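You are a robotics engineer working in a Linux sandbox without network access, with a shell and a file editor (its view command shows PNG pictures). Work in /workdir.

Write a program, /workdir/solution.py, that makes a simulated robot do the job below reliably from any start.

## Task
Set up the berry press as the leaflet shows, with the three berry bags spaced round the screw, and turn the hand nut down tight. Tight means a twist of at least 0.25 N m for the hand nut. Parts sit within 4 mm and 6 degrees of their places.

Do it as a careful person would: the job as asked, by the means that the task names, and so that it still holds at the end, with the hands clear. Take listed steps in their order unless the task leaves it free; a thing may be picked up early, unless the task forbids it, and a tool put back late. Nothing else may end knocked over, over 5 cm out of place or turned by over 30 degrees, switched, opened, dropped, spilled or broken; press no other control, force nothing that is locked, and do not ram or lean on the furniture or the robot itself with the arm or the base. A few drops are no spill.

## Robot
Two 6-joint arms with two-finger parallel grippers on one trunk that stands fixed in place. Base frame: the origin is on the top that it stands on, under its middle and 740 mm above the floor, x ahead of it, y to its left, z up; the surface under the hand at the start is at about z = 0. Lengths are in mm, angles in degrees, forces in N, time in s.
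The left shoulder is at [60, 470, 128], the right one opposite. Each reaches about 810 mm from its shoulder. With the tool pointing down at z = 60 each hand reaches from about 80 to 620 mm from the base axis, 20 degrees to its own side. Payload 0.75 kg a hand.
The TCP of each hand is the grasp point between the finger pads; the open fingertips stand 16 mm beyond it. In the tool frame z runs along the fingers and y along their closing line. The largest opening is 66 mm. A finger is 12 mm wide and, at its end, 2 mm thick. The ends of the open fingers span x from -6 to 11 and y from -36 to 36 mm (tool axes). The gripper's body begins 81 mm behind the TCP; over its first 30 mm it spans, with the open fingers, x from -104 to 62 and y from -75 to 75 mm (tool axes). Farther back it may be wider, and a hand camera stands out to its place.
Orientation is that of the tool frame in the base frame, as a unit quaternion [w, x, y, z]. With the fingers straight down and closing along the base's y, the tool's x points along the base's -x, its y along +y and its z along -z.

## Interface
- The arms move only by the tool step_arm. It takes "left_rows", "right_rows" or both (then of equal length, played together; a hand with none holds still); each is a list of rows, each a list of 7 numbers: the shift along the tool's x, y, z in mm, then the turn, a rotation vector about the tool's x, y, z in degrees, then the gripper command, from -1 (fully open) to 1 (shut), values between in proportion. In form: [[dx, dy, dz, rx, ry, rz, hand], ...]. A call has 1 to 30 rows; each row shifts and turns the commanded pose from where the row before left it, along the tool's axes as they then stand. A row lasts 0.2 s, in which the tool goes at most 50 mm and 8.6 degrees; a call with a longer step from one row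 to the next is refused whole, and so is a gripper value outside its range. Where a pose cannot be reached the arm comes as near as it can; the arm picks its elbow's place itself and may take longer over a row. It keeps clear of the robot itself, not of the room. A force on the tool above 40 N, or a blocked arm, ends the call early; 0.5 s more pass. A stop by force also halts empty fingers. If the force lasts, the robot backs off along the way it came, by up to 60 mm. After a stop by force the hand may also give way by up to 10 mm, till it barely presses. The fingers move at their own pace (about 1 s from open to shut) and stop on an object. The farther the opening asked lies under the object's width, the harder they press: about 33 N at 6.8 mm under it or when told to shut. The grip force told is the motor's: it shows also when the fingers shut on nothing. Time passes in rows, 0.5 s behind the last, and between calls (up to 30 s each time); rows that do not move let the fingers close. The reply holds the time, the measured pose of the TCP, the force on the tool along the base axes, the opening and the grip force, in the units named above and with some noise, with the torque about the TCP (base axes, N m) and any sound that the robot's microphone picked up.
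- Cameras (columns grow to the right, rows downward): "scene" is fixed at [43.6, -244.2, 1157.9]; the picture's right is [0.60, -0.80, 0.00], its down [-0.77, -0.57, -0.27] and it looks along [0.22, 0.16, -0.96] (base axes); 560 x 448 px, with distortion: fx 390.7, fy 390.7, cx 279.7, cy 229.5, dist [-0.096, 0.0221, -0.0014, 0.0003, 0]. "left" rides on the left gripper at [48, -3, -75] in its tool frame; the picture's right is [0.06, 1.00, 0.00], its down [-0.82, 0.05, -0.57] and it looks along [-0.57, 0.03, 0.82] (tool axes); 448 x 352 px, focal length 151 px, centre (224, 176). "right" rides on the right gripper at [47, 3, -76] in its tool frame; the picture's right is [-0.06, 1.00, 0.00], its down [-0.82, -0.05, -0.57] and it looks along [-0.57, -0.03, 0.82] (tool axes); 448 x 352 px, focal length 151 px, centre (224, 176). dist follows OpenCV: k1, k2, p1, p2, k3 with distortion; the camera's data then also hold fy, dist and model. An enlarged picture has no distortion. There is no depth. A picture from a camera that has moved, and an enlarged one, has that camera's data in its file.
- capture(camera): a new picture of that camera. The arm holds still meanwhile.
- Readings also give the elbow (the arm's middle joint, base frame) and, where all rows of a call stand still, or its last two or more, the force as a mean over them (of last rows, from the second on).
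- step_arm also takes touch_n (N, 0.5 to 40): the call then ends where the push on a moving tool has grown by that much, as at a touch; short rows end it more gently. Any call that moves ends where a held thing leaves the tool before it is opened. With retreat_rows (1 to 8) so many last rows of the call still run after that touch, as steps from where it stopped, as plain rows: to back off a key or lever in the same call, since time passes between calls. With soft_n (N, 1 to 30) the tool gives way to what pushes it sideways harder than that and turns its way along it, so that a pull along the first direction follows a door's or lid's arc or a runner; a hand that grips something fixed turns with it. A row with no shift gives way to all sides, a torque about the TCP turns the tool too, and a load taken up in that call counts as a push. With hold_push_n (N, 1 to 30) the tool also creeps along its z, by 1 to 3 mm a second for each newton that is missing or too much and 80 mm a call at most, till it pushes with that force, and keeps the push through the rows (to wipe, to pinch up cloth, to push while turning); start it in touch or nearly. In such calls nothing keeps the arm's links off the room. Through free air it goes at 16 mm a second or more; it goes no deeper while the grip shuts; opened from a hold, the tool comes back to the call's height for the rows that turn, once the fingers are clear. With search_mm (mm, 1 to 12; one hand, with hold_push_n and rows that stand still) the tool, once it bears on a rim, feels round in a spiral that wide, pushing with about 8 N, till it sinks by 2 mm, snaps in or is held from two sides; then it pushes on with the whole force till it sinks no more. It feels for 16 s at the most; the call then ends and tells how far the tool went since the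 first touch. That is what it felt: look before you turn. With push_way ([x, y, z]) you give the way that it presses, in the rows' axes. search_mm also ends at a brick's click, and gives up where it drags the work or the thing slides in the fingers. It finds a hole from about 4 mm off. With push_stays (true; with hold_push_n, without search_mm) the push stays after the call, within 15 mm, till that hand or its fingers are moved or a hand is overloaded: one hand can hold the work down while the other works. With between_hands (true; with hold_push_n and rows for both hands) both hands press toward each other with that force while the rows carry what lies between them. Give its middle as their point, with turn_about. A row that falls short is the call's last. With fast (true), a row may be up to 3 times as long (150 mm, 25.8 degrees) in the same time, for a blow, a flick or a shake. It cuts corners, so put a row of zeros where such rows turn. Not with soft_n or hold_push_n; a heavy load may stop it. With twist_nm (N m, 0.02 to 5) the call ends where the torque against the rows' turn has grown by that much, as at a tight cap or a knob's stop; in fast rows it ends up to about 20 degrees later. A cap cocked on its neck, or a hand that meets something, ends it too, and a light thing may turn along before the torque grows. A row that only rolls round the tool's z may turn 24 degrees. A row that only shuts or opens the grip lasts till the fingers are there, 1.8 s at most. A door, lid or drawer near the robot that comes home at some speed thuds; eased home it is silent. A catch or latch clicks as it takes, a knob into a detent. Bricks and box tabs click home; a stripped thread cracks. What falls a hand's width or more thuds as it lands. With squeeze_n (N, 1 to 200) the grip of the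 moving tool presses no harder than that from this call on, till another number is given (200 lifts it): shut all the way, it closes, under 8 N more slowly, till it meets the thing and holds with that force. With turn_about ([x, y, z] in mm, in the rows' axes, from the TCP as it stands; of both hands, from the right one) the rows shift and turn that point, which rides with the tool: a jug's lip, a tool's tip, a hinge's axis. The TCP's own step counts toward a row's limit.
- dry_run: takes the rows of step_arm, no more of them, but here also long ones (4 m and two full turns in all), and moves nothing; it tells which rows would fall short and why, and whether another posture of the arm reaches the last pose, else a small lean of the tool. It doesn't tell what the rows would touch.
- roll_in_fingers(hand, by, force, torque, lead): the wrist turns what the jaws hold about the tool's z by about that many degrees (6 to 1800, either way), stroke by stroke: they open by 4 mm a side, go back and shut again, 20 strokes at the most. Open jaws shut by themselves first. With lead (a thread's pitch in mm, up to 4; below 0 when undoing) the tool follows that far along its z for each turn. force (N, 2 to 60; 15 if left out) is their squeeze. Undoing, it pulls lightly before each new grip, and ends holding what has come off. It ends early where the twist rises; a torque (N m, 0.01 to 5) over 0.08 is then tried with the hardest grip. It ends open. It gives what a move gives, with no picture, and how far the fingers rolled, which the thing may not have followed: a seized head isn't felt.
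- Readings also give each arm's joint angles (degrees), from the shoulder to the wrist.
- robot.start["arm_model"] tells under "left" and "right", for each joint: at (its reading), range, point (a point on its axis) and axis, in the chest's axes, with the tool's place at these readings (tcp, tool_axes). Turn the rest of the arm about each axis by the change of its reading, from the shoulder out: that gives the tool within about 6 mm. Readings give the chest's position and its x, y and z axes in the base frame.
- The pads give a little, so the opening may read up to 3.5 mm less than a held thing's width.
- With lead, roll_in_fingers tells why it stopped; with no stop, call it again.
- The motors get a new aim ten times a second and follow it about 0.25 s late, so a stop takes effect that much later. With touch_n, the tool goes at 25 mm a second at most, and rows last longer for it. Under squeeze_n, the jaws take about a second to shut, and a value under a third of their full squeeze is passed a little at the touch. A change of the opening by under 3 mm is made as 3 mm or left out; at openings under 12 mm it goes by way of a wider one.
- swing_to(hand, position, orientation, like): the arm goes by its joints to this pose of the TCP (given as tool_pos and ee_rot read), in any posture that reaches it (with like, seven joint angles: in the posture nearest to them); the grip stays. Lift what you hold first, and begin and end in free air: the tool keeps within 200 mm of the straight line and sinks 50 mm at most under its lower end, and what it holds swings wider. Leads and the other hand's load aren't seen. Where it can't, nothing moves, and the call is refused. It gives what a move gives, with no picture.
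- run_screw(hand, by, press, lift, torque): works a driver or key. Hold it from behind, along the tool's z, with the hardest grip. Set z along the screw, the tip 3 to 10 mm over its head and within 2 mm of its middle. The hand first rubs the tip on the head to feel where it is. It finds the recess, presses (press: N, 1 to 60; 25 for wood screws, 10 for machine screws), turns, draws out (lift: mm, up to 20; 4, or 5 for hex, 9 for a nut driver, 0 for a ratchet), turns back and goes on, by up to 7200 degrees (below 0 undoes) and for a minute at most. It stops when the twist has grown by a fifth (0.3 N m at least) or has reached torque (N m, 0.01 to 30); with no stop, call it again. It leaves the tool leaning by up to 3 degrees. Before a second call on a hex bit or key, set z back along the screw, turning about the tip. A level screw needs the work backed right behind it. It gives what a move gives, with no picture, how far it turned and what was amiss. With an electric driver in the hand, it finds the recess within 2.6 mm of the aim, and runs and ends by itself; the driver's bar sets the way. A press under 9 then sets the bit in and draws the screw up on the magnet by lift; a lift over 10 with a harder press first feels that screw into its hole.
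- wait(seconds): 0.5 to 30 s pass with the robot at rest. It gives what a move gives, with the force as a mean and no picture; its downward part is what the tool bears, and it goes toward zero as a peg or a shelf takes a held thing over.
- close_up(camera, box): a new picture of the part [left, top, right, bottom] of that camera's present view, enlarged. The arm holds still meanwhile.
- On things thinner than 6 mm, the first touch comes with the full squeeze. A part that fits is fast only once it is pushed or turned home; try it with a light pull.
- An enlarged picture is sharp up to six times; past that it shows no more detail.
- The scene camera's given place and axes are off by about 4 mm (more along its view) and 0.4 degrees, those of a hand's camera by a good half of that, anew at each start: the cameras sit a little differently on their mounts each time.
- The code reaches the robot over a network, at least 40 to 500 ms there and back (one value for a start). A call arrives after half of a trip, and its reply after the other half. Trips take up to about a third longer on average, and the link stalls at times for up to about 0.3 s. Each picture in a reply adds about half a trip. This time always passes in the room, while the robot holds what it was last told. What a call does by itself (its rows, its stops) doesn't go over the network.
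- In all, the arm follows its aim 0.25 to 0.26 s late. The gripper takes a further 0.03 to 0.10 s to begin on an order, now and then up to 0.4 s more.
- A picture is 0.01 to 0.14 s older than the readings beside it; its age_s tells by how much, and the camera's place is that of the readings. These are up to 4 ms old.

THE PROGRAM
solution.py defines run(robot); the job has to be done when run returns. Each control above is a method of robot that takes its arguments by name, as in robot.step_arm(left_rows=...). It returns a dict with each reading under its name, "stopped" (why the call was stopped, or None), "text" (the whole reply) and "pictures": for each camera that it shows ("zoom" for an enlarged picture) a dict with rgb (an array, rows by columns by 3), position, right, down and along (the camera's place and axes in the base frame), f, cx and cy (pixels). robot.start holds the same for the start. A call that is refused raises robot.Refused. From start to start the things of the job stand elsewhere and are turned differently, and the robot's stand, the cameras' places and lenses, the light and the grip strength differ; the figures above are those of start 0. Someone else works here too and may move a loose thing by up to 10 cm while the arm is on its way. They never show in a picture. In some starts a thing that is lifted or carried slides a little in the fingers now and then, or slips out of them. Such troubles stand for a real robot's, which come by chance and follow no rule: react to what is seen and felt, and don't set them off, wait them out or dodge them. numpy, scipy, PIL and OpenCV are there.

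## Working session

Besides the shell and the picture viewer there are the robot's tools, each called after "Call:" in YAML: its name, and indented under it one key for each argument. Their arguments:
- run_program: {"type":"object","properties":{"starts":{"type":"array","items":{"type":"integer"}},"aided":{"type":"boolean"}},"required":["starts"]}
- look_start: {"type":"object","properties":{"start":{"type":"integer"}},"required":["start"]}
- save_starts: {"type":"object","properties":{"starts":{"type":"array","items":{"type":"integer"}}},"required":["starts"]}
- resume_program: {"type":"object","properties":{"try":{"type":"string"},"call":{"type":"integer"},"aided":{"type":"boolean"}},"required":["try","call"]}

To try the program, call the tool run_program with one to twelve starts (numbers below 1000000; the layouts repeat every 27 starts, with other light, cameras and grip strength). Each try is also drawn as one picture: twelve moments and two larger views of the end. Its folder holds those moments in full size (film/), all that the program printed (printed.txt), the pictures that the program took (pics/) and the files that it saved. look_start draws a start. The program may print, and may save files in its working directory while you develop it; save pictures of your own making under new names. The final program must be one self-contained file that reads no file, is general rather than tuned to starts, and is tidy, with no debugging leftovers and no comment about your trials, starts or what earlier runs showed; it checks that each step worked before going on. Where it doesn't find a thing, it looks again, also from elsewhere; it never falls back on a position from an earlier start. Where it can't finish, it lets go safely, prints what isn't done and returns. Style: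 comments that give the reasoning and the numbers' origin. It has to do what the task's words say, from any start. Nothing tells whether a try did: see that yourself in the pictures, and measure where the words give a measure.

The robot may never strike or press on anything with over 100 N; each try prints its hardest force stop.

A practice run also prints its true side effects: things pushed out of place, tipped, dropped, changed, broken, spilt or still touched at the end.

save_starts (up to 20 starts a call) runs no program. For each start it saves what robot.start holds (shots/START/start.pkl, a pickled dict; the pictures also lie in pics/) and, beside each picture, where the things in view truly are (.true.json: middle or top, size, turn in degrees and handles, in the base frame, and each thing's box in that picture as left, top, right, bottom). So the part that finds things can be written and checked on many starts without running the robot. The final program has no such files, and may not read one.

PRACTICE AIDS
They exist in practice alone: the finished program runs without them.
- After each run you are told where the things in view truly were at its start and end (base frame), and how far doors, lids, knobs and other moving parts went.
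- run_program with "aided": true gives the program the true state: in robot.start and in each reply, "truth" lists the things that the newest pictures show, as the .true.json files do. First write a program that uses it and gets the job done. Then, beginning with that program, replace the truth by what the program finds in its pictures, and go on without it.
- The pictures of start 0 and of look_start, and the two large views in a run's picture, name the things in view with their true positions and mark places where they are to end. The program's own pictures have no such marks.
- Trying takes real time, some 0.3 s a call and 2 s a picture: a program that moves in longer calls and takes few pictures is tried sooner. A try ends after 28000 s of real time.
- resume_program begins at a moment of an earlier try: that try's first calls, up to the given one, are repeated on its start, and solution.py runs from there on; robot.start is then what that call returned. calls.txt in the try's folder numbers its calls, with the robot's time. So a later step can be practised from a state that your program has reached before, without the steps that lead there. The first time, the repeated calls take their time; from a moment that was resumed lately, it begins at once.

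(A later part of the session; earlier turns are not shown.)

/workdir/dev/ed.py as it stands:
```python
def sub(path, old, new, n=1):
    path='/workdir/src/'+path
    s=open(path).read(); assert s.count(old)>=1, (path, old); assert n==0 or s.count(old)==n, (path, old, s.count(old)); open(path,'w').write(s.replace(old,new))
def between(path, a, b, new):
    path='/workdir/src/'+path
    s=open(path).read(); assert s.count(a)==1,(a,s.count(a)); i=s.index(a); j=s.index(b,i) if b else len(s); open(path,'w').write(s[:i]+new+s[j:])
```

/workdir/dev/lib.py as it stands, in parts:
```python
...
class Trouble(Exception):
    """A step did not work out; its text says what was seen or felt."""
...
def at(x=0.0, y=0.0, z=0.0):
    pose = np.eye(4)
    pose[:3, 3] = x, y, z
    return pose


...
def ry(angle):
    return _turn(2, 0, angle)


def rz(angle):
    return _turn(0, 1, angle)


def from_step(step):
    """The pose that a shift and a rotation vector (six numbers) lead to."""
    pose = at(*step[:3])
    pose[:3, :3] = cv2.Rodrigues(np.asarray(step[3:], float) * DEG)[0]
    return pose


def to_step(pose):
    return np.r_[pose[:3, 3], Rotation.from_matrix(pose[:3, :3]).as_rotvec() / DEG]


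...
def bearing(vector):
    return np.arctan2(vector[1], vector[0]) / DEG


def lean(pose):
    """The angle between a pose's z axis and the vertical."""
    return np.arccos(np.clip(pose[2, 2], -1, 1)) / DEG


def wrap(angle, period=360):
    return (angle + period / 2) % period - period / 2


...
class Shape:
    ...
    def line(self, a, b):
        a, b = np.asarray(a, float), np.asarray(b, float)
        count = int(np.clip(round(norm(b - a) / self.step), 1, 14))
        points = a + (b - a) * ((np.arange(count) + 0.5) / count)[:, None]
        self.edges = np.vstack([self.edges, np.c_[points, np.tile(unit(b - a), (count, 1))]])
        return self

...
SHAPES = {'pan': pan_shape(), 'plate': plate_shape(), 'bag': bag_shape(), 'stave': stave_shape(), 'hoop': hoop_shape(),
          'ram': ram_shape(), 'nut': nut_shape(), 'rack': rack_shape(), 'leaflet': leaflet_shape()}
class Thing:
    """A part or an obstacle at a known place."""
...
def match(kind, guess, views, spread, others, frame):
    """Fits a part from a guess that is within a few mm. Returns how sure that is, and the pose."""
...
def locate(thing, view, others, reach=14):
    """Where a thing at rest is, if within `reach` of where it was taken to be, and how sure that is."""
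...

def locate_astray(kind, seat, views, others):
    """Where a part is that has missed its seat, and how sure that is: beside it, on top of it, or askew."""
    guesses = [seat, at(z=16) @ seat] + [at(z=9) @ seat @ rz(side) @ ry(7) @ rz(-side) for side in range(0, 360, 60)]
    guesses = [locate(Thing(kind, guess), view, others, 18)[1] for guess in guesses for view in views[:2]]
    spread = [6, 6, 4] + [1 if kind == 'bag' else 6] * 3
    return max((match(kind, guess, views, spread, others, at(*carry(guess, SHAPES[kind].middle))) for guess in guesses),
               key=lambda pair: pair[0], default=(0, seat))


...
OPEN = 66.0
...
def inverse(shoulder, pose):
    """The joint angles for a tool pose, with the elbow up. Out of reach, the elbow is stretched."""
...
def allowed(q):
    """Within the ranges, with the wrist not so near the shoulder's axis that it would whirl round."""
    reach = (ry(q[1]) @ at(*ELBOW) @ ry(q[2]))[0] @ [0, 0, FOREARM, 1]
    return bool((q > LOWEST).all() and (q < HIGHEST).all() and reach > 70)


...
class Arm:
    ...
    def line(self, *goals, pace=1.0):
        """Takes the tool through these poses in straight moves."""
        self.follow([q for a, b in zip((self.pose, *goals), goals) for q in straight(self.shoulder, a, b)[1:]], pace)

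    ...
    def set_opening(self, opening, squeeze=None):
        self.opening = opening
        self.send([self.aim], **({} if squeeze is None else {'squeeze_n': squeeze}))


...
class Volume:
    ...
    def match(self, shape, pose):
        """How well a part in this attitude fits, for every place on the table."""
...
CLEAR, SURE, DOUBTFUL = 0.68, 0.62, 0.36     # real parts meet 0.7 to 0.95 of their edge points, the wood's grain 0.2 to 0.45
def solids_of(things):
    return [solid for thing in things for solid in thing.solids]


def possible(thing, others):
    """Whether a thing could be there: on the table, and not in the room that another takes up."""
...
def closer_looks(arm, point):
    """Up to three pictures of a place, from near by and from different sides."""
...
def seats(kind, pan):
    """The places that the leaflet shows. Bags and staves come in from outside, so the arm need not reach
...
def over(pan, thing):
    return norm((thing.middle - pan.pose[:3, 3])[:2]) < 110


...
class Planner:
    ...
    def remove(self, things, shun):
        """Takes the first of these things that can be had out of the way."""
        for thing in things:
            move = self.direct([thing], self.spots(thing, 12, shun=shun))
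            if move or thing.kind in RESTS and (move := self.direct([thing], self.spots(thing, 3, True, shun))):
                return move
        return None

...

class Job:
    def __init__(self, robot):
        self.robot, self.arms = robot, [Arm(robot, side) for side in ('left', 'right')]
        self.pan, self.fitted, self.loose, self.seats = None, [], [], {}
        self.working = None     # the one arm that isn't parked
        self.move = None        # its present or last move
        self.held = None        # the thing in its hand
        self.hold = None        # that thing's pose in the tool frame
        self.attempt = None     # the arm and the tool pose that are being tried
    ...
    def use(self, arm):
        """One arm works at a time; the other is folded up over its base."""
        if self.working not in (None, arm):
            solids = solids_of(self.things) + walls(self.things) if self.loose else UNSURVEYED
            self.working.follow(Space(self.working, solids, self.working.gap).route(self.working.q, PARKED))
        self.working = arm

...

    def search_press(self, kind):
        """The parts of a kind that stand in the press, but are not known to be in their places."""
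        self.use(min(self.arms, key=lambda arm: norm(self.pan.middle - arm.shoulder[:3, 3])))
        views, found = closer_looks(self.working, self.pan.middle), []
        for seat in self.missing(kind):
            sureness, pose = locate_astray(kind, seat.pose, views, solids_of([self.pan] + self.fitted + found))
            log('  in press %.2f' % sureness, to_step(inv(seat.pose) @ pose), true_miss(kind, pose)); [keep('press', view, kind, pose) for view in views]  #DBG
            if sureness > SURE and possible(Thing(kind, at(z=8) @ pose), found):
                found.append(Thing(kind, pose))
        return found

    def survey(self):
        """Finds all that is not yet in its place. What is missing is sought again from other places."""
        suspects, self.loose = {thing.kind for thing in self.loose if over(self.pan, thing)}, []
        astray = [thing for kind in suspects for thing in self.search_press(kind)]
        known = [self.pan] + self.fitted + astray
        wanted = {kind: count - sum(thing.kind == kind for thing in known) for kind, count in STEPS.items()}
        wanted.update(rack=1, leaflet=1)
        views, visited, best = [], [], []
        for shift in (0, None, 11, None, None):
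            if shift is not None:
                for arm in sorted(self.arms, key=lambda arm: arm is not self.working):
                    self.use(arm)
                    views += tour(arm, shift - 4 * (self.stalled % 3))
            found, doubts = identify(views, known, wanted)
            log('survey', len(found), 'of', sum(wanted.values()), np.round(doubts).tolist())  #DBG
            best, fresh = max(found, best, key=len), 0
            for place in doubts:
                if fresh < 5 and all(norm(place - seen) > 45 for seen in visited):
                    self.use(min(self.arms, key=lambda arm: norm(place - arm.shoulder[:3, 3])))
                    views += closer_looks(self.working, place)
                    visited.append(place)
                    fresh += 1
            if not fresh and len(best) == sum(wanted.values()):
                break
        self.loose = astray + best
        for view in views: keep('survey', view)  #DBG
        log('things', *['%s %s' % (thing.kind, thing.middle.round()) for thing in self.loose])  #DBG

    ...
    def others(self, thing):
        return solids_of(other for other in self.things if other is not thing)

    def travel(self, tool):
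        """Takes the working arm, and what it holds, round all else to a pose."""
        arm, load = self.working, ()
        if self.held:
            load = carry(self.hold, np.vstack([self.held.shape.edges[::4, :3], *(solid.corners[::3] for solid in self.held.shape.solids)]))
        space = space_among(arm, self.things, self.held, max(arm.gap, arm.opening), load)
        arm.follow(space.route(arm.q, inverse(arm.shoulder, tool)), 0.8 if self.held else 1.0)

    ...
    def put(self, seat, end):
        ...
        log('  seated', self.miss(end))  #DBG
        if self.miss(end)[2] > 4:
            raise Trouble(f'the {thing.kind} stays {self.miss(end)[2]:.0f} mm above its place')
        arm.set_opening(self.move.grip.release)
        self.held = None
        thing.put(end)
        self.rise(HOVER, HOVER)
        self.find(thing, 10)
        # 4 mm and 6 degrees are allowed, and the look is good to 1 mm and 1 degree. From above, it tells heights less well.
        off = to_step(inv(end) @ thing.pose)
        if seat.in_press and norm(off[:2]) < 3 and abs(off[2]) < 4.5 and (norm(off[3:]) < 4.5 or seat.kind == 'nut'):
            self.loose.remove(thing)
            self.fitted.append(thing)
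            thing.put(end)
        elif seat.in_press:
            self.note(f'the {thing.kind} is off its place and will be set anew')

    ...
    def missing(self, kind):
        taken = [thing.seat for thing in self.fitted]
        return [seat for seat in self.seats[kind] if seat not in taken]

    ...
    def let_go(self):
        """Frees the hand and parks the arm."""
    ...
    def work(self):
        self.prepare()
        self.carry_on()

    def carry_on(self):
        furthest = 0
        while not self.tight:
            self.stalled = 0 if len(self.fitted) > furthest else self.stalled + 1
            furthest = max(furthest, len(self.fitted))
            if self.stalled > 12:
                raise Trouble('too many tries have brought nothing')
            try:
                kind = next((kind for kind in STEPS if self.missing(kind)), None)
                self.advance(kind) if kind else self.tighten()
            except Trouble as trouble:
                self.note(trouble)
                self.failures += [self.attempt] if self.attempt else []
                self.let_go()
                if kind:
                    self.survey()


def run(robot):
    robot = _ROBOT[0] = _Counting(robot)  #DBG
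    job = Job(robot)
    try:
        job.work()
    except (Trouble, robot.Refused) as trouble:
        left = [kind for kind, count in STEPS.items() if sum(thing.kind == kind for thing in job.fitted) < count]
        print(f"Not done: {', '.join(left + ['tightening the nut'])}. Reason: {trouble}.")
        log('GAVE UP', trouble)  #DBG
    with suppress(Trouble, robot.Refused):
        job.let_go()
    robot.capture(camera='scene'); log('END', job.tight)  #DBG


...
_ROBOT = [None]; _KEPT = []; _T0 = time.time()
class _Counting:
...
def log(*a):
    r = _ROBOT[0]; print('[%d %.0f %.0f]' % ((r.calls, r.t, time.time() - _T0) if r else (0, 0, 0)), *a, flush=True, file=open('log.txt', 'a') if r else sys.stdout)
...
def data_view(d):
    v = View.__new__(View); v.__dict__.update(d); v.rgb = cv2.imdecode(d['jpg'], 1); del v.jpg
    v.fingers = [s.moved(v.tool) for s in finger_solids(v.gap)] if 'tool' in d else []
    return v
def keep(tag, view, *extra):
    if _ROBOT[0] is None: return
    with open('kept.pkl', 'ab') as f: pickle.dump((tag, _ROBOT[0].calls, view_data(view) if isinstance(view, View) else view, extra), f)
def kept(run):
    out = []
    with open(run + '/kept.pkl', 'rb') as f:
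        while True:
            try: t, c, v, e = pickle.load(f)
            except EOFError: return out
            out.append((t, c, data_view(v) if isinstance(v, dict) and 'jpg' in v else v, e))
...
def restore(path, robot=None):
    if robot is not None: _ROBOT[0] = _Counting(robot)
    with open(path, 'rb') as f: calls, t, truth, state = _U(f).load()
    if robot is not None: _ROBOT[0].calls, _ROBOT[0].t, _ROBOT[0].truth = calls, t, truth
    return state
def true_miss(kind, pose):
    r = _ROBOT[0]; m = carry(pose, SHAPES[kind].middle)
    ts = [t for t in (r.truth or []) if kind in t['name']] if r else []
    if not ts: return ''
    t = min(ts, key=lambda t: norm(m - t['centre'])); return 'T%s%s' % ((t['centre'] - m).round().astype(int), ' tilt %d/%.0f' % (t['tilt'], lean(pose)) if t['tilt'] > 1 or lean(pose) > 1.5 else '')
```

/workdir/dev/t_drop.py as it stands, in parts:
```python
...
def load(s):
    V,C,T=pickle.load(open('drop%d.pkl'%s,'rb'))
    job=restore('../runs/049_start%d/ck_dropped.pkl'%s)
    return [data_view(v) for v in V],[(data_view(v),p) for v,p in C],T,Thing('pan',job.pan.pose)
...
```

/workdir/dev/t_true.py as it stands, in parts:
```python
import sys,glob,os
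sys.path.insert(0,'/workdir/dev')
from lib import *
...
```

```bash
cd /workdir/dev; cat > /tmp/e6.py <<'EOF'
import sys; sys.path.insert(0,'/workdir/dev')
from ed import *
between('i_job.py','    def search_press(self','        known = [self.pan] + self.fitted + astray','''    def follow_pan(self, views):
        """The pan isn't fixed. If it has been pushed, its places and all in them have gone along."""
        sureness, pose = locate_in_views(self.pan, views, solids_of(self.fitted), 25)
        shift = at(*pose[:2, 3]) @ rz(bearing(pose[:, 0])) @ inv(self.pan.pose)
        log('  pan again %.2f' % sureness, to_step(inv(self.pan.pose) @ pose))  #DBG
        if sureness > SURE and norm(to_step(inv(self.pan.pose) @ shift @ self.pan.pose)) > 2:
            for thing in [self.pan] + self.fitted:
                thing.put(shift @ thing.pose)
            for seat in itertools.chain(*self.seats.values()):
                seat.pose = shift @ seat.pose

    def inspect_press(self, kind):
        """Looks over the press after a mishap in a step. Returns the parts that stand in it, but off their places."""
        self.use(min(self.arms, key=lambda arm: norm(self.pan.middle - arm.shoulder[:3, 3])))
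        views, found = closer_looks(self.working, self.pan.middle), []
        self.follow_pan(views)
        for thing in [thing for thing in self.fitted if thing.kind == kind]:
            sureness, pose = locate_in_views(thing, views, self.others(thing), 10)
            log('  still %.2f' % sureness, to_step(inv(thing.pose) @ pose))  #DBG
            if sureness < DOUBTFUL or sureness > SURE and not in_place(kind, pose, thing.seat.pose):
                self.fitted.remove(thing)
                self.loose.append(thing)
        for seat in self.missing(kind) if any(over(self.pan, thing) for thing in self.loose) else ():
            sureness, pose = locate_astray(kind, seat.pose, views, solids_of([self.pan] + self.fitted + found))
            log('  in press %.2f' % sureness, to_step(inv(seat.pose) @ pose), true_miss(kind, pose)); [keep('press', view, kind, pose) for view in views]  #DBG
            if sureness > SURE and possible(Thing(kind, at(z=8) @ pose), found):
                found.append(Thing(kind, pose))
        return found

    def survey(self, astray=()):
        """Finds all that is not yet in its place. What is missing is sought again from other places."""
        self.loose, astray = [], list(astray)
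''')
sub('i_job.py','''        # 4 mm and 6 degrees are allowed, and the look is good to 1 mm and 1 degree. From above, it tells heights less well.
        off = to_step(inv(end) @ thing.pose)
        if seat.in_press and norm(off[:2]) < 3 and abs(off[2]) < 4.5 and (norm(off[3:]) < 4.5 or seat.kind == 'nut'):
''','''        if seat.in_press and in_place(seat.kind, thing.pose, end):
''')
sub('i_job.py','''class Job:''','''def in_place(kind, pose, place):
    """4 mm and 6 degrees are allowed, and a look is good to 1 mm and 1 degree. From above, it tells heights less well."""
    off = to_step(inv(place) @ pose)
    yaw = wrap(bearing((inv(place) @ pose)[:, 0]), 180) if kind in ('stave', 'hoop') else 0
    return norm(off[:2]) < 3 and abs(off[2]) < 4.5 and np.hypot(lean(pose), yaw) < 4.5


class Job:''')
sub('i_job.py','''                if kind:
                    self.survey()
''','''                if kind:
                    self.survey(self.inspect_press(kind))
''')
sub('c_vision.py','def locate_astray(','''def locate_in_views(thing, views, others, reach):
    """The same from several pictures together."""
    guesses = [thing.pose] + [locate(thing, view, others, reach)[1] for view in views]
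    return max((match(thing.kind, guess, views, [4, 4, 1.5, 0.4, 0.4, 5], others, at(*thing.middle)) for guess in guesses),
               key=lambda pair: pair[0])


def locate_astray(''')
EOF
python3 /tmp/e6.py; cd ..; grep -n "def locate(" -A12 src/c_vision.py | head -5; cat > dev/x_slip.py <<'EOF'


class SlipJob(Job):
    """Practice only: opens the fingers once or twice while a part is lifted or carried."""
    def prepare(self):
        Job.prepare(self)
        self.rng = np.random.default_rng(int(abs(self.pan.pose[0, 3]) * 1000)); self.count = 0
        self.drops = {int(self.rng.integers(2, 5)): self.rng.random() < 0.5, int(self.rng.integers(8, 19)): self.rng.random() < 0.5}
        log('PLANNED DROPS', self.drops)

    def put(self, seat, end):
        self.count += 1; arm = self.working
        if self.count in self.drops:
            if self.drops[self.count]:
                goal = seat.ways[0] @ end @ inv(self.hold); share = self.rng.uniform(0.3, 1.0)
                tool = arm.pose @ from_step(share * to_step(inv(arm.pose) @ goal)); tool[2, 3] = max(tool[2, 3], goal[2, 3] + 10)
                with suppress(Trouble):
                    if allowed(inverse(arm.shoulder, tool)): self.travel(tool)
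            else:
                h = (arm.pose @ self.hold)[2, 3]
                arm.line(at(z=self.rng.uniform(35, max(h, 40)) - h) @ arm.pose, pace=0.45)
            with suppress(Trouble): arm.line(arm.pose @ ry(self.rng.uniform(-6, 6)), pace=0.4)
            log('DROP', self.held.kind, (arm.pose @ self.hold)[:3, 3])
            arm.set_opening(min(arm.gap + 14, OPEN))
            raise Trouble('dropped on purpose')
        Job.put(self, seat, end)


def run(robot):
    robot = _ROBOT[0] = _Counting(robot)
    job = SlipJob(robot)
    try:
        job.work()
    except (Trouble, robot.Refused) as trouble:
        print('Not done', trouble); log('GAVE UP', trouble)
    with suppress(Trouble, robot.Refused):
        job.let_go()
    robot.capture(camera='scene'); log('END', job.tight)
EOF
./build.sh dev/x_slip.py; cd dev; cat > /tmp/t.py <<'EOF'
import sys; sys.path.insert(0,'/workdir/dev')
from lib import *
# offline check of the press inspection on kept press views
job=restore('../runs/048_start6/ck_05.pkl'); V=[]
with open('../runs/048_start6/kept.pkl','rb') as f:
    while len(V)<3:
        t,c,v,e=pickle.load(f)
        if t=='press': V.append(data_view(v))
for t in job.things: t.shape=SHAPES[t.kind]
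true=job.pan.pose.copy()
for d in (at(),at(9,-14)@rz(3),at(-20,5)@rz(-5)):
    job.pan.put(true@d); t=time.time(); s,p=locate_in_views(job.pan,V,solids_of(job.fitted),25); print('%.2f'%s,to_step(inv(true)@p),time.time()-t)
job.pan.put(true)
for t in job.fitted:
    s,p=locate_in_views(t,V,job.others(t),10); print(t.kind,'%.2f'%s,to_step(inv(t.pose)@p),in_place(t.kind,p,t.seat.pose))
EOF
python3 /tmp/t.py
```

```text
201:def locate(thing, view, others, reach=14):
202-    """Where a thing at rest is, if within `reach` of where it was taken to be, and how sure that is."""
203-    eye, spread = view.pose[:3, 3], [4, 4, 2.5] + ([0.4, 0.4, 5] if lean(thing.pose) < 5 else [3, 3, 5])
204-    guesses = [thing.pose]
205-    yaws = range(-45, 45, 9) if thing.kind == 'nut' else [0]     # slipping fingers leave the nut at any angle
2084 solution.py
0.70 [ 0.65 -0.44 -1.06  0.2   0.05 -0.16] 0.7969343662261963
0.70 [ 0.68 -0.57 -0.77  0.14  0.11 -0.17] 0.791053056716919
0.40 [-20.86   0.78   0.36   0.32   0.03  -4.57] 0.7393293380737305
plate 0.76 [ 0.79  1.1   0.97 -0.05  0.04 -0.06] True
bag 0.89 [-0.43 -1.01  0.1  -0.04 -0.03 -0.03] True
bag 0.83 [-0.19  0.2   0.61  0.14 -0.01  0.03] True
bag 0.84 [-1.72  0.02  0.57  0.12  0.12  2.85] True
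stave 0.87 [-0.88  1.3   0.52  0.03  0.    0.22] True
```

```bash
cd /workdir && ls && wc -l src/*.py solution.py && cat build.sh && cat dev/x_slip.py && cat dev/trailer.py
```

```text
__pycache__
build.sh
dev
m1.png
m2.png
m3.png
mont.py
pics
runs
shots
showstarts.py
solution.py
src
start0
    80 src/a_base.py
   231 src/b_shapes.py
   247 src/c_vision.py
   229 src/d_arm.py
   120 src/e_world.py
   163 src/f_calib.py
   249 src/g_survey.py
   221 src/h_plan.py
   436 src/i_job.py
  2084 solution.py
  4060 total
#!/bin/bash
# build.sh final | build.sh dev/exp.py
cd /workdir
if [ "$1" = final ]; then cat src/*.py | grep -v '#DBG' > solution.py
else cat src/*.py dev/trailer.py > dev/lib.py; cat dev/lib.py $1 > solution.py; fi
python3 -m py_compile solution.py && wc -l solution.py


class SlipJob(Job):
    """Practice only: opens the fingers once or twice while a part is lifted or carried."""
    def prepare(self):
        Job.prepare(self)
        self.rng = np.random.default_rng(int(abs(self.pan.pose[0, 3]) * 1000)); self.count = 0
        self.drops = {int(self.rng.integers(2, 5)): self.rng.random() < 0.5, int(self.rng.integers(8, 19)): self.rng.random() < 0.5}
        log('PLANNED DROPS', self.drops)

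    def put(self, seat, end):
        self.count += 1; arm = self.working
        if self.count in self.drops:
            if self.drops[self.count]:
                goal = seat.ways[0] @ end @ inv(self.hold); share = self.rng.uniform(0.3, 1.0)
                tool = arm.pose @ from_step(share * to_step(inv(arm.pose) @ goal)); tool[2, 3] = max(tool[2, 3], goal[2, 3] + 10)
                with suppress(Trouble):
                    if allowed(inverse(arm.shoulder, tool)): self.travel(tool)
            else:
                h = (arm.pose @ self.hold)[2, 3]
                arm.line(at(z=self.rng.uniform(35, max(h, 40)) - h) @ arm.pose, pace=0.45)
            with suppress(Trouble): arm.line(arm.pose @ ry(self.rng.uniform(-6, 6)), pace=0.4)
            log('DROP', self.held.kind, (arm.pose @ self.hold)[:3, 3])
            arm.set_opening(min(arm.gap + 14, OPEN))
            raise Trouble('dropped on purpose')
        Job.put(self, seat, end)


def run(robot):
    robot = _ROBOT[0] = _Counting(robot)
    job = SlipJob(robot)
    try:
        job.work()
    except (Trouble, robot.Refused) as trouble:
        print('Not done', trouble); log('GAVE UP', trouble)
    with suppress(Trouble, robot.Refused):
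        job.let_go()
    robot.capture(camera='scene'); log('END', job.tight)


# ---- development only
import pickle, time, os, sys
np.set_printoptions(precision=2, suppress=True, linewidth=200)
_ROBOT = [None]; _KEPT = []; _T0 = time.time()
class _Counting:
    def __init__(s, robot, calls=0): s._r = robot; s.calls = calls; s.t = 0; s.truth = robot.start.get('truth'); s.start = robot.start; s.Refused = robot.Refused
    def __getattr__(s, name):
        if name.startswith('_'): raise AttributeError(name)
        f = getattr(s._r, name)
        def g(**kw):
            r = f(**kw); s.calls += 1; s.t = r.get('time_s', s.t)
            if getattr(s, '_talk', 0): log('TEXT', name, r['text'][:s._talk])
            if r.get('truth'): s.truth = r['truth']
            for k in r:
                if 'sound' in k or 'hear' in k or 'micro' in k: log('SOUND', k, r[k])
            return r
        return g
def log(*a):
    r = _ROBOT[0]; print('[%d %.0f %.0f]' % ((r.calls, r.t, time.time() - _T0) if r else (0, 0, 0)), *a, flush=True, file=open('log.txt', 'a') if r else sys.stdout)
def view_data(v):
    return dict(jpg=cv2.imencode('.png', v.rgb)[1], **{k: x for k, x in v.__dict__.items() if k not in ('rgb', 'fingers')})
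def data_view(d):
    v = View.__new__(View); v.__dict__.update(d); v.rgb = cv2.imdecode(d['jpg'], 1); del v.jpg
    v.fingers = [s.moved(v.tool) for s in finger_solids(v.gap)] if 'tool' in d else []
    return v
def keep(tag, view, *extra):
    if _ROBOT[0] is None: return
    with open('kept.pkl', 'ab') as f: pickle.dump((tag, _ROBOT[0].calls, view_data(view) if isinstance(view, View) else view, extra), f)
def kept(run):
    out = []
    with open(run + '/kept.pkl', 'rb') as f:
        while True:
            try: t, c, v, e = pickle.load(f)
            except EOFError: return out
            out.append((t, c, data_view(v) if isinstance(v, dict) and 'jpg' in v else v, e))
def overlay(view, items, sc=1, others=()):
    im = cv2.resize(view.rgb, None, fx=sc, fy=sc, interpolation=cv2.INTER_CUBIC)
    for shape, pose in items:
        for p in view.outline(shape, pose, others)[1]:
            cv2.circle(im, tuple(int(x) for x in np.round((p + 0.5) * sc * 16 - 8)), 12 if sc < 2 else 16, (0, 255, 0), -1, cv2.LINE_AA, 4)
    return im
def sheet(ims, cols, name='/workdir/m1.png'):
    h = max(i.shape[0] for i in ims); w = max(i.shape[1] for i in ims); M = np.zeros((h * ((len(ims) + cols - 1) // cols), w * cols, 3), np.uint8)
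    for k, i in enumerate(ims): M[k // cols * h:k // cols * h + i.shape[0], k % cols * w:k % cols * w + i.shape[1]] = i
    cv2.imwrite(name, M[..., ::-1])
def label(im, text):
    im = np.ascontiguousarray(im); cv2.putText(im, text, (3, 13), 0, 0.45, (0, 0, 0), 3); cv2.putText(im, text, (3, 13), 0, 0.45, (255, 255, 0), 1); return im
class _P(pickle.Pickler):
    def persistent_id(s, o): return 'robot' if isinstance(o, _Counting) else None
class _U(pickle.Unpickler):
    def persistent_load(s, i): return _ROBOT[0]
    def find_class(s, m, n): return globals()[n] if n in globals() and (m in ('<run_path>', 'lib', '__main__')) else super().find_class(m, n)
def checkpoint(name, state):
    r = _ROBOT[0]
    if r is None: return
    import types; m = sys.modules[__name__] = types.ModuleType(__name__); m.__dict__.update(globals())
    with open('ck_%s.pkl' % name, 'wb') as f: _P(f).dump((r.calls, r.t, r.truth, state))
    log('CHECKPOINT', name, r.calls)
def restore(path, robot=None):
    if robot is not None: _ROBOT[0] = _Counting(robot)
    with open(path, 'rb') as f: calls, t, truth, state = _U(f).load()
    if robot is not None: _ROBOT[0].calls, _ROBOT[0].t, _ROBOT[0].truth = calls, t, truth
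    return state
def true_miss(kind, pose):
    r = _ROBOT[0]; m = carry(pose, SHAPES[kind].middle)
    ts = [t for t in (r.truth or []) if kind in t['name']] if r else []
    if not ts: return ''
    t = min(ts, key=lambda t: norm(m - t['centre'])); return 'T%s%s' % ((t['centre'] - m).round().astype(int), ' tilt %d/%.0f' % (t['tilt'], lean(pose)) if t['tilt'] > 1 or lean(pose) > 1.5 else '')
```

```bash
cd /workdir && cat src/i_job.py
```

```text
# ---------------------------------------------------------------- the job

STEPS = {'plate': 1, 'bag': 3, 'stave': 10, 'hoop': 1, 'ram': 1, 'nut': 1}      # in the leaflet's order
SQUEEZE = {'bag': 4}        # N; berries bruise from about 7 N on
PITCH = 2.0                 # of the screw
TIGHT = 0.42                # N m over the free nut's reading: 0.25 is asked, and the grip cams out near 0.9


def screwed(pose, angle):
    """The nut's pose when it has been turned down by an angle."""
    return pose @ rz(-angle) @ at(z=-PITCH * angle / 360)


def in_place(kind, pose, place):
    """4 mm and 6 degrees are allowed, and a look is good to 1 mm and 1 degree. From above, it tells heights less well."""
    off = to_step(inv(place) @ pose)
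    yaw = wrap(bearing((inv(place) @ pose)[:, 0]), 180) if kind in ('stave', 'hoop') else 0
    return norm(off[:2]) < 3 and abs(off[2]) < 4.5 and np.hypot(lean(pose), yaw) < 4.5


class Job:
    def __init__(self, robot):
        self.robot, self.arms = robot, [Arm(robot, side) for side in ('left', 'right')]
        self.pan, self.fitted, self.loose, self.seats = None, [], [], {}
        self.working = None     # the one arm that isn't parked
        self.move = None        # its present or last move
        self.held = None        # the thing in its hand
        self.hold = None        # that thing's pose in the tool frame
        self.attempt = None     # the arm and the tool pose that are being tried
        self.failures = []      # those at which something went wrong
        self.free_twists = [0.12]       # N m that the joints' friction shows while the nut runs freely
        self.stalled = 0        # moves and searches since the job last got further
        self.tight = False

    @property
    def things(self):
        return [self.pan] + self.fitted + self.loose

    def use(self, arm):
        """One arm works at a time; the other is folded up over its base."""
        if self.working not in (None, arm):
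            solids = solids_of(self.things) + walls(self.things) if self.loose else UNSURVEYED
            self.working.follow(Space(self.working, solids, self.working.gap).route(self.working.q, PARKED))
        self.working = arm

    def prepare(self):
        for arm in self.arms:
            arm.synchronise()
            arm.follow([PARKED])
        calibration = Calibration(self.arms)
        for arm in self.arms:
            self.use(arm)
            calibrate(calibration, arm)
        self.pan = Thing('pan', calibration.spout())
        log('rms', np.sqrt((calibration.misses() ** 2).mean(0)), calibration.values, to_step(self.pan.pose))  #DBG
        self.seats = {kind: seats(kind, self.pan.pose) for kind in STEPS}
        self.survey()
        checkpoint('00', self)  #DBG

    def follow_pan(self, views):
        """The pan isn't fixed. If it has been pushed, its places and all in them have gone along."""
        sureness, pose = locate_in_views(self.pan, views, solids_of(self.fitted), 25)
        shift = at(*pose[:2, 3]) @ rz(bearing(pose[:, 0])) @ inv(self.pan.pose)
        log('  pan again %.2f' % sureness, to_step(inv(self.pan.pose) @ pose))  #DBG
        if sureness > SURE and norm(to_step(inv(self.pan.pose) @ shift @ self.pan.pose)) > 2:
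            for thing in [self.pan] + self.fitted:
                thing.put(shift @ thing.pose)
            for seat in itertools.chain(*self.seats.values()):
                seat.pose = shift @ seat.pose

    def inspect_press(self, kind):
        """Looks over the press after a mishap in a step. Returns the parts that stand in it, but off their places."""
        self.use(min(self.arms, key=lambda arm: norm(self.pan.middle - arm.shoulder[:3, 3])))
        views, found = closer_looks(self.working, self.pan.middle), []
        self.follow_pan(views)
        for thing in [thing for thing in self.fitted if thing.kind == kind]:
            sureness, pose = locate_in_views(thing, views, self.others(thing), 10)
            log('  still %.2f' % sureness, to_step(inv(thing.pose) @ pose))  #DBG
            if sureness < DOUBTFUL or sureness > SURE and not in_place(kind, pose, thing.seat.pose):
                self.fitted.remove(thing)
                self.loose.append(thing)
        for seat in self.missing(kind) if any(over(self.pan, thing) for thing in self.loose) else ():
            sureness, pose = locate_astray(kind, seat.pose, views, solids_of([self.pan] + self.fitted + found))
            log('  in press %.2f' % sureness, to_step(inv(seat.pose) @ pose), true_miss(kind, pose)); [keep('press', view, kind, pose) for view in views]  #DBG
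            if sureness > SURE and possible(Thing(kind, at(z=8) @ pose), found):
                found.append(Thing(kind, pose))
        return found

    def survey(self, astray=()):
        """Finds all that is not yet in its place. What is missing is sought again from other places."""
        self.loose, astray = [], list(astray)
        known = [self.pan] + self.fitted + astray
        wanted = {kind: count - sum(thing.kind == kind for thing in known) for kind, count in STEPS.items()}
        wanted.update(rack=1, leaflet=1)
        views, visited, best = [], [], []
        for shift in (0, None, 11, None, None):
            if shift is not None:
                for arm in sorted(self.arms, key=lambda arm: arm is not self.working):
                    self.use(arm)
                    views += tour(arm, shift - 4 * (self.stalled % 3))
            found, doubts = identify(views, known, wanted)
            log('survey', len(found), 'of', sum(wanted.values()), np.round(doubts).tolist())  #DBG
            best, fresh = max(found, best, key=len), 0
            for place in doubts:
                if fresh < 5 and all(norm(place - seen) > 45 for seen in visited):
                    self.use(min(self.arms, key=lambda arm: norm(place - arm.shoulder[:3, 3])))
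                    views += closer_looks(self.working, place)
                    visited.append(place)
                    fresh += 1
            if not fresh and len(best) == sum(wanted.values()):
                break
        self.loose = astray + best
        for view in views: keep('survey', view)  #DBG
        log('things', *['%s %s' % (thing.kind, thing.middle.round()) for thing in self.loose])  #DBG

    # ------------------------------------------------------------ moving one part

    def others(self, thing):
        return solids_of(other for other in self.things if other is not thing)

    def travel(self, tool):
        """Takes the working arm, and what it holds, round all else to a pose."""
        arm, load = self.working, ()
        if self.held:
            load = carry(self.hold, np.vstack([self.held.shape.edges[::4, :3], *(solid.corners[::3] for solid in self.held.shape.solids)]))
        space = space_among(arm, self.things, self.held, max(arm.gap, arm.opening), load)
        arm.follow(space.route(arm.q, inverse(arm.shoulder, tool)), 0.8 if self.held else 1.0)

    def rise(self, least, most):
        """Lifts the tool straight up, as far between these heights as the arm's reach allows."""
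        arm = self.working
        space = space_among(arm, self.things, self.held, arm.gap)
        need, height = min(8, space.clearance(arm.q) - 1), least
        while height < most and space.free(inverse(arm.shoulder, at(z=height + 10) @ arm.pose), need):
            height += 10
        arm.line(at(z=height) @ arm.pose, pace=0.45)

    def find(self, thing, reach):
        """Looks at a thing at rest from where the hand is, and corrects its pose."""
        view = self.working.look_at(thing, reach)
        sureness, pose = locate(thing, view, self.others(thing), reach)
        log('  found %.2f' % sureness, to_step(inv(thing.pose) @ pose), true_miss(thing.kind, pose)); keep('find', view, thing.kind, pose)  #DBG
        if sureness < 0.5:
            raise Trouble(f'the {thing.kind} is not seen where it should be')
        thing.put(pose)

    def reach_round(self, thing, grip):
        """Brings the open fingers down round a thing, after a look from just above it."""
        arm = self.working
        arm.opening = grip.opening
        self.travel(at(z=HOVER) @ thing.pose @ grip.pose)
        self.find(thing, 14)
        tool = thing.pose @ grip.pose
        arm.line(at(z=HOVER - 10) @ tool, at(z=12) @ tool, pace=0.45)
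        arm.come_down(tool, PAD)

    def holds(self, grip):
        """The pads give, so the opening reads up to 3.5 mm under the width; on nothing it reads 0."""
        return max(grip.width - 5, 1.5) < self.working.gap < grip.width + 3

    def shut(self, thing, grip):
        arm = self.working
        arm.set_opening(0, SQUEEZE.get(thing.kind, 200))
        log('  gap', arm.gap, arm.reply[arm.side + '_finger_force'], arm.miss(thing.pose @ grip.pose, PAD))  #DBG
        if not self.holds(grip):
            raise Trouble(f'the fingers shut to {arm.gap:.0f} mm on the {thing.kind}')
        self.hold = inv(grip.pose)

    def take(self, move):
        arm, thing = move.arm, move.thing
        self.use(arm)
        self.move, self.attempt = move, (arm, move.start @ move.grip.pose)
        thing.put(move.start)
        self.reach_round(thing, move.grip)
        self.shut(thing, move.grip)
        # The jaws have centred the part between them; across that, it sits as the hand has missed it.
        self.hold = at(*-arm.miss(thing.pose @ move.grip.pose, PAD) @ arm.pose[:3, :3] * [1, 0, 1]) @ self.hold
        self.held = thing
        self.rise(HOVER - 10, 125)

    def actual_grip(self):
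        """The grip as the part now sits in the fingers."""
        grip = copy.copy(self.move.grip)
        grip.pose, grip.room = inv(self.hold), grip.room - 1.5
        return grip

    def look_at_load(self):
        """Sees how the part sits in the fingers, and that the hand can still bring it home like that."""
        arm, thing, move = self.working, self.held, self.move
        if not self.holds(move.grip):
            raise Trouble(f'the {thing.kind} is no longer in the fingers')
        thing.put(arm.pose @ self.hold)
        view = arm.look_at(thing, 14)
        thing.put(view.tool @ self.hold)
        sureness, pose = locate_held(thing, view, view.tool @ at(*PAD))
        log('  in hand %.2f' % sureness, to_step(inv(view.tool @ at(*PAD)) @ pose @ inv(self.hold) @ at(*PAD)), true_miss(thing.kind, pose)); keep('hand', view, thing.kind, pose, self.hold)  #DBG
        if sureness < 0.45:
            raise Trouble(f'the {thing.kind} is not seen well in the fingers')
        self.hold = inv(view.tool) @ pose
        thing.put(pose)
        if norm(to_step(self.hold @ move.grip.pose)) > 8:
            space = space_among(arm, self.things, thing, move.grip.release)
            if strain(space, [shift @ move.end @ inv(self.hold) for shift in move.seat.shifts], move.grip.room - 1.5) == np.inf:
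                raise Trouble(f'the {thing.kind} has slid too far in the fingers')

    def look_at_pan(self, point):
        """How the pan is shifted against what the readings say, seen from here."""
        view = self.working.look(point, 75)
        pose, share, count = fit(SHAPES['pan'], self.pan.pose, [view], [2, 2, 2, 0.3, 0.3, 0.3], (3, 2, 1, 0.8), self.others(self.pan), at(*point))
        shift = pose @ inv(self.pan.pose)
        log('  pan %.2f %d' % (share, count), to_step(at(*-point) @ shift @ at(*point))[:3])  #DBG
        return shift if share > 0.55 and count > 30 else np.eye(4)

    def enter(self, seat, end):
        """Gets the held part's foot into its socket or onto the screw. The chamfers are too blunt to guide
        it and dragging would swing it in the fingers, so it is lifted and tried again along a spiral."""
        arm, mouth = self.working, at(z=seat.depth) @ end
        for count in range(12):
            aside = carry(rz(137.5 * count), [0.7 * np.sqrt(count), 0, 0])
            arm.dip(at(*aside) @ mouth @ inv(self.hold), self.hold[:3, 3], min(8, seat.depth + 1.5))
            log('  entry', self.miss(mouth))  #DBG
            if self.start_thread(end) if seat.kind == 'nut' else self.miss(mouth)[2] < -4:
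                return
            arm.line(at(z=18) @ mouth @ inv(self.hold), pace=0.25)
            self.look_at_load()
        raise Trouble(f'the {seat.kind} does not go into its place')

    def miss(self, pose):
        """How far the held part's foot is from a pose."""
        return self.working.miss(pose @ inv(self.hold), self.hold[:3, 3])

    def put(self, seat, end):
        arm, thing = self.working, self.held
        self.travel(seat.ways[0] @ end @ inv(self.hold))
        self.attempt = arm, end @ self.move.grip.pose
        self.look_at_load()
        arm.line(*(way @ end @ inv(self.hold) for way in seat.ways), pace=0.4)
        self.look_at_load()
        if seat.in_press:
            end = self.look_at_pan(carry(end, [0, 0, min(seat.depth, 20)])) @ end
        if not seat.depth:
            arm.dip(end @ inv(self.hold), self.hold[:3, 3], 2)
        else:
            self.enter(seat, end)
            if seat.kind == 'nut':
                end = screwed(end, 90)
            arm.line(at(z=-2) @ end @ inv(self.hold), pace=0.2)
        log('  seated', self.miss(end))  #DBG
        if self.miss(end)[2] > 4:
            raise Trouble(f'the {thing.kind} stays {self.miss(end)[2]:.0f} mm above its place')
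        arm.set_opening(self.move.grip.release)
        self.held = None
        thing.put(end)
        self.rise(HOVER, HOVER)
        self.find(thing, 10)
        if seat.in_press and in_place(seat.kind, thing.pose, end):
            self.loose.remove(thing)
            self.fitted.append(thing)
            thing.put(end)
        elif seat.in_press:
            self.note(f'the {thing.kind} is off its place and will be set anew')

    # ------------------------------------------------------------ the nut

    def stroke(self, pose, angle, pace=0.75, **options):
        """Takes the hand round the screw, as the nut would go from this pose."""
        arm = self.working
        arm.follow([inverse(arm.shoulder, screwed(pose, part) @ inv(self.hold)) for part in np.linspace(0, angle, 10)[1:]], pace, **options)

    def start_thread(self, end):
        """Gives the nut its first quarter turn and then a light pull. Tells whether the thread holds it."""
        arm = self.working
        self.stroke(at(z=-2) @ end, 90)
        low = arm.pose
        with suppress(Trouble):
            arm.line(at(z=11) @ low, pace=0.2)
        log('  tug', (arm.pose - low)[:3, 3], arm.reply[arm.side + '_wrist_force'], arm.reply['stopped'])  #DBG
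        return (arm.pose - low)[2, 3] < 5

    def centre_nut(self):
        """Takes the nut as seen onto the screw's axis. Returns how far into the hand's stroke its wings stand."""
        nut, end = self.move.thing, self.move.end
        angle = -bearing((inv(end) @ nut.pose)[:, 0])
        nut.put(at(z=nut.pose[2, 3] - end[2, 3]) @ end @ rz(-angle))
        return angle

    def reach_round_nut(self):
        """Comes from free air to the pair of wings that leaves the longest stroke. A stop leaves the
        commanded pose up to 12 mm from the reading, so it is set anew first."""
        nut, angle = self.move.thing, self.centre_nut()
        nut.put(nut.pose @ rz(90 * round((angle - 35) / 90)))
        self.working.synchronise()
        self.reach_round(nut, self.move.grip)

    def run_down(self):
        """Quarter turns by the wings' tips, till the twist rises. A look before each one gives their
        place and the nut's progress."""
        arm, nut, grip = self.working, self.move.thing, self.move.grip
        for _ in range(40):     # 13 mm of thread take 26 strokes
            angle = max(90 - self.centre_nut(), 10)
            pose = at(z=2) @ nut.pose       # the hand sags by about 2 mm in a stroke
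            if norm(arm.miss(pose @ grip.pose, PAD)) > 6:
                raise Trouble("the hand has strayed from the nut's wings")
            self.shut(nut, grip)
            try:
                self.stroke(pose, angle, twist_nm=0.38)     # friction alone swings the reading by 0.3
            except Trouble:
                log('  stop', arm.reply['stopped'], arm.twist)  #DBG
                nut.put(screwed(nut.pose, -bearing((inv(pose) @ arm.pose @ self.hold)[:, 0])))
                return
            self.free_twists.append(arm.twist)
            arm.set_opening(OPEN)
            self.stroke(screwed(pose, angle), -90, 1.0)
            nut.put(screwed(nut.pose, angle) @ rz(90))
            self.find(nut, 6)
        raise Trouble('the nut does not come down')

    def wrench(self):
        """Turns on in steps of 2.5 degrees, about 0.08 N m each, reading the twist at rest. Returns the most that it reached."""
        arm, nut, most = self.working, self.move.thing, 0.0
        self.centre_nut()
        self.shut(nut, self.move.grip)
        for count in range(12):
            self.stroke(screwed(at(z=1) @ nut.pose, 2.5 * count + 1.5), 1, 0.3)
            twist = arm.twist - np.median(self.free_twists)
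            log('    wrench %.2f' % twist, arm.gap)  #DBG
            most = max(most, twist)
            if most > TIGHT or twist + 0.1 < most > 0.75 * TIGHT:       # tight, or the fingers begin to slip
                break
        return most

    def tighten(self):
        """The joints' friction alone can stop a stroke, so the twist is then built up slowly from a new grip."""
        arm, nut, ram = self.move.arm, self.move.thing, self.fitted[-2]
        self.use(arm)
        self.reach_round_nut()
        self.run_down()
        arm.set_opening(OPEN)
        self.rise(HOVER, HOVER)
        self.reach_round_nut()
        log('  nut above ram %.1f' % (nut.pose[2, 3] - ram.pose[2, 3] - RAM_TOP))  #DBG
        if nut.pose[2, 3] > ram.pose[2, 3] + RAM_TOP + 4:
            raise Trouble('a stroke was stopped with the nut still above the ram')
        if self.wrench() < 0.75 * TIGHT:
            raise Trouble('a stroke was stopped, but the nut is not tight yet')
        self.tight = True

    # ------------------------------------------------------------ the steps, and what goes wrong in them

    def note(self, mishap):
        print(f'Mishap: {mishap}.')
        log('MISHAP', mishap)  #DBG

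    def missing(self, kind):
        taken = [thing.seat for thing in self.fitted]
        return [seat for seat in self.seats[kind] if seat not in taken]

    def advance(self, kind):
        """Makes one move toward filling the seats of this kind."""
        move = Planner(self.arms, self.things, self.failures).choose(self.loose, self.missing(kind))
        if not move:
            self.stalled += 2       # the survey has been thorough, so another one is unlikely to help
            raise Trouble(f'no {kind} is found that an arm can bring to its place')
        log('MOVE', move.thing.kind, move.thing.middle.round(), move.arm.side, move.grip.name, self.seats[kind].index(move.seat) if move.seat.in_press else move.end[:3, 3], '%.1f' % move.cost, move.passing)  #DBG
        self.take(move)
        move.thing.seat, move.thing.passing = move.seat, move.passing
        self.put(move.seat, move.end)
        self.attempt = None
        checkpoint('%02d' % len(self.fitted), self)  #DBG

    def set_aside(self):
        """Draws the held part out of the press and stands it on the table."""
        arm, thing = self.working, self.held
        self.rise(max(30, self.move.seat.ways[0][2, 3] + self.move.end[2, 3] - (arm.pose @ self.hold)[2, 3]), 0)
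        planner = Planner([arm], self.things)
        for spot in planner.spots(thing, 30):
            cost, end = planner.putting(arm, self.actual_grip(), spot, thing)
            if cost < np.inf:
                self.travel(spot.ways[0] @ end @ inv(self.hold))
                arm.line(end @ inv(self.hold), pace=0.15)
                thing.put(end)
                return

    def let_go(self):
        """Frees the hand and parks the arm."""
        arm = self.working
        if self.held:
            self.held.put(arm.pose @ self.hold)
            with suppress(Trouble):
                if self.holds(self.move.grip):
                    self.set_aside()
            self.held = None
        if self.move and arm is self.move.arm:
            with suppress(Trouble):
                arm.set_opening(max(arm.opening, min(arm.gap + 10, OPEN)))
                self.rise(HOVER if arm.pose[2, 3] < 200 else 0, 100)
        if arm:
            arm.synchronise()
            self.use(None)

    def work(self):
        self.prepare()
        self.carry_on()

    def carry_on(self):
        furthest = 0
        while not self.tight:
            self.stalled = 0 if len(self.fitted) > furthest else self.stalled + 1
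            furthest = max(furthest, len(self.fitted))
            if self.stalled > 12:
                raise Trouble('too many tries have brought nothing')
            try:
                kind = next((kind for kind in STEPS if self.missing(kind)), None)
                self.advance(kind) if kind else self.tighten()
            except Trouble as trouble:
                self.note(trouble)
                self.failures += [self.attempt] if self.attempt else []
                self.let_go()
                if kind:
                    self.survey(self.inspect_press(kind))


def run(robot):
    robot = _ROBOT[0] = _Counting(robot)  #DBG
    job = Job(robot)
    try:
        job.work()
    except (Trouble, robot.Refused) as trouble:
        left = [kind for kind, count in STEPS.items() if sum(thing.kind == kind for thing in job.fitted) < count]
        print(f"Not done: {', '.join(left + ['tightening the nut'])}. Reason: {trouble}.")
        log('GAVE UP', trouble)  #DBG
    with suppress(Trouble, robot.Refused):
        job.let_go()
    robot.capture(camera='scene'); log('END', job.tight)  #DBG
```

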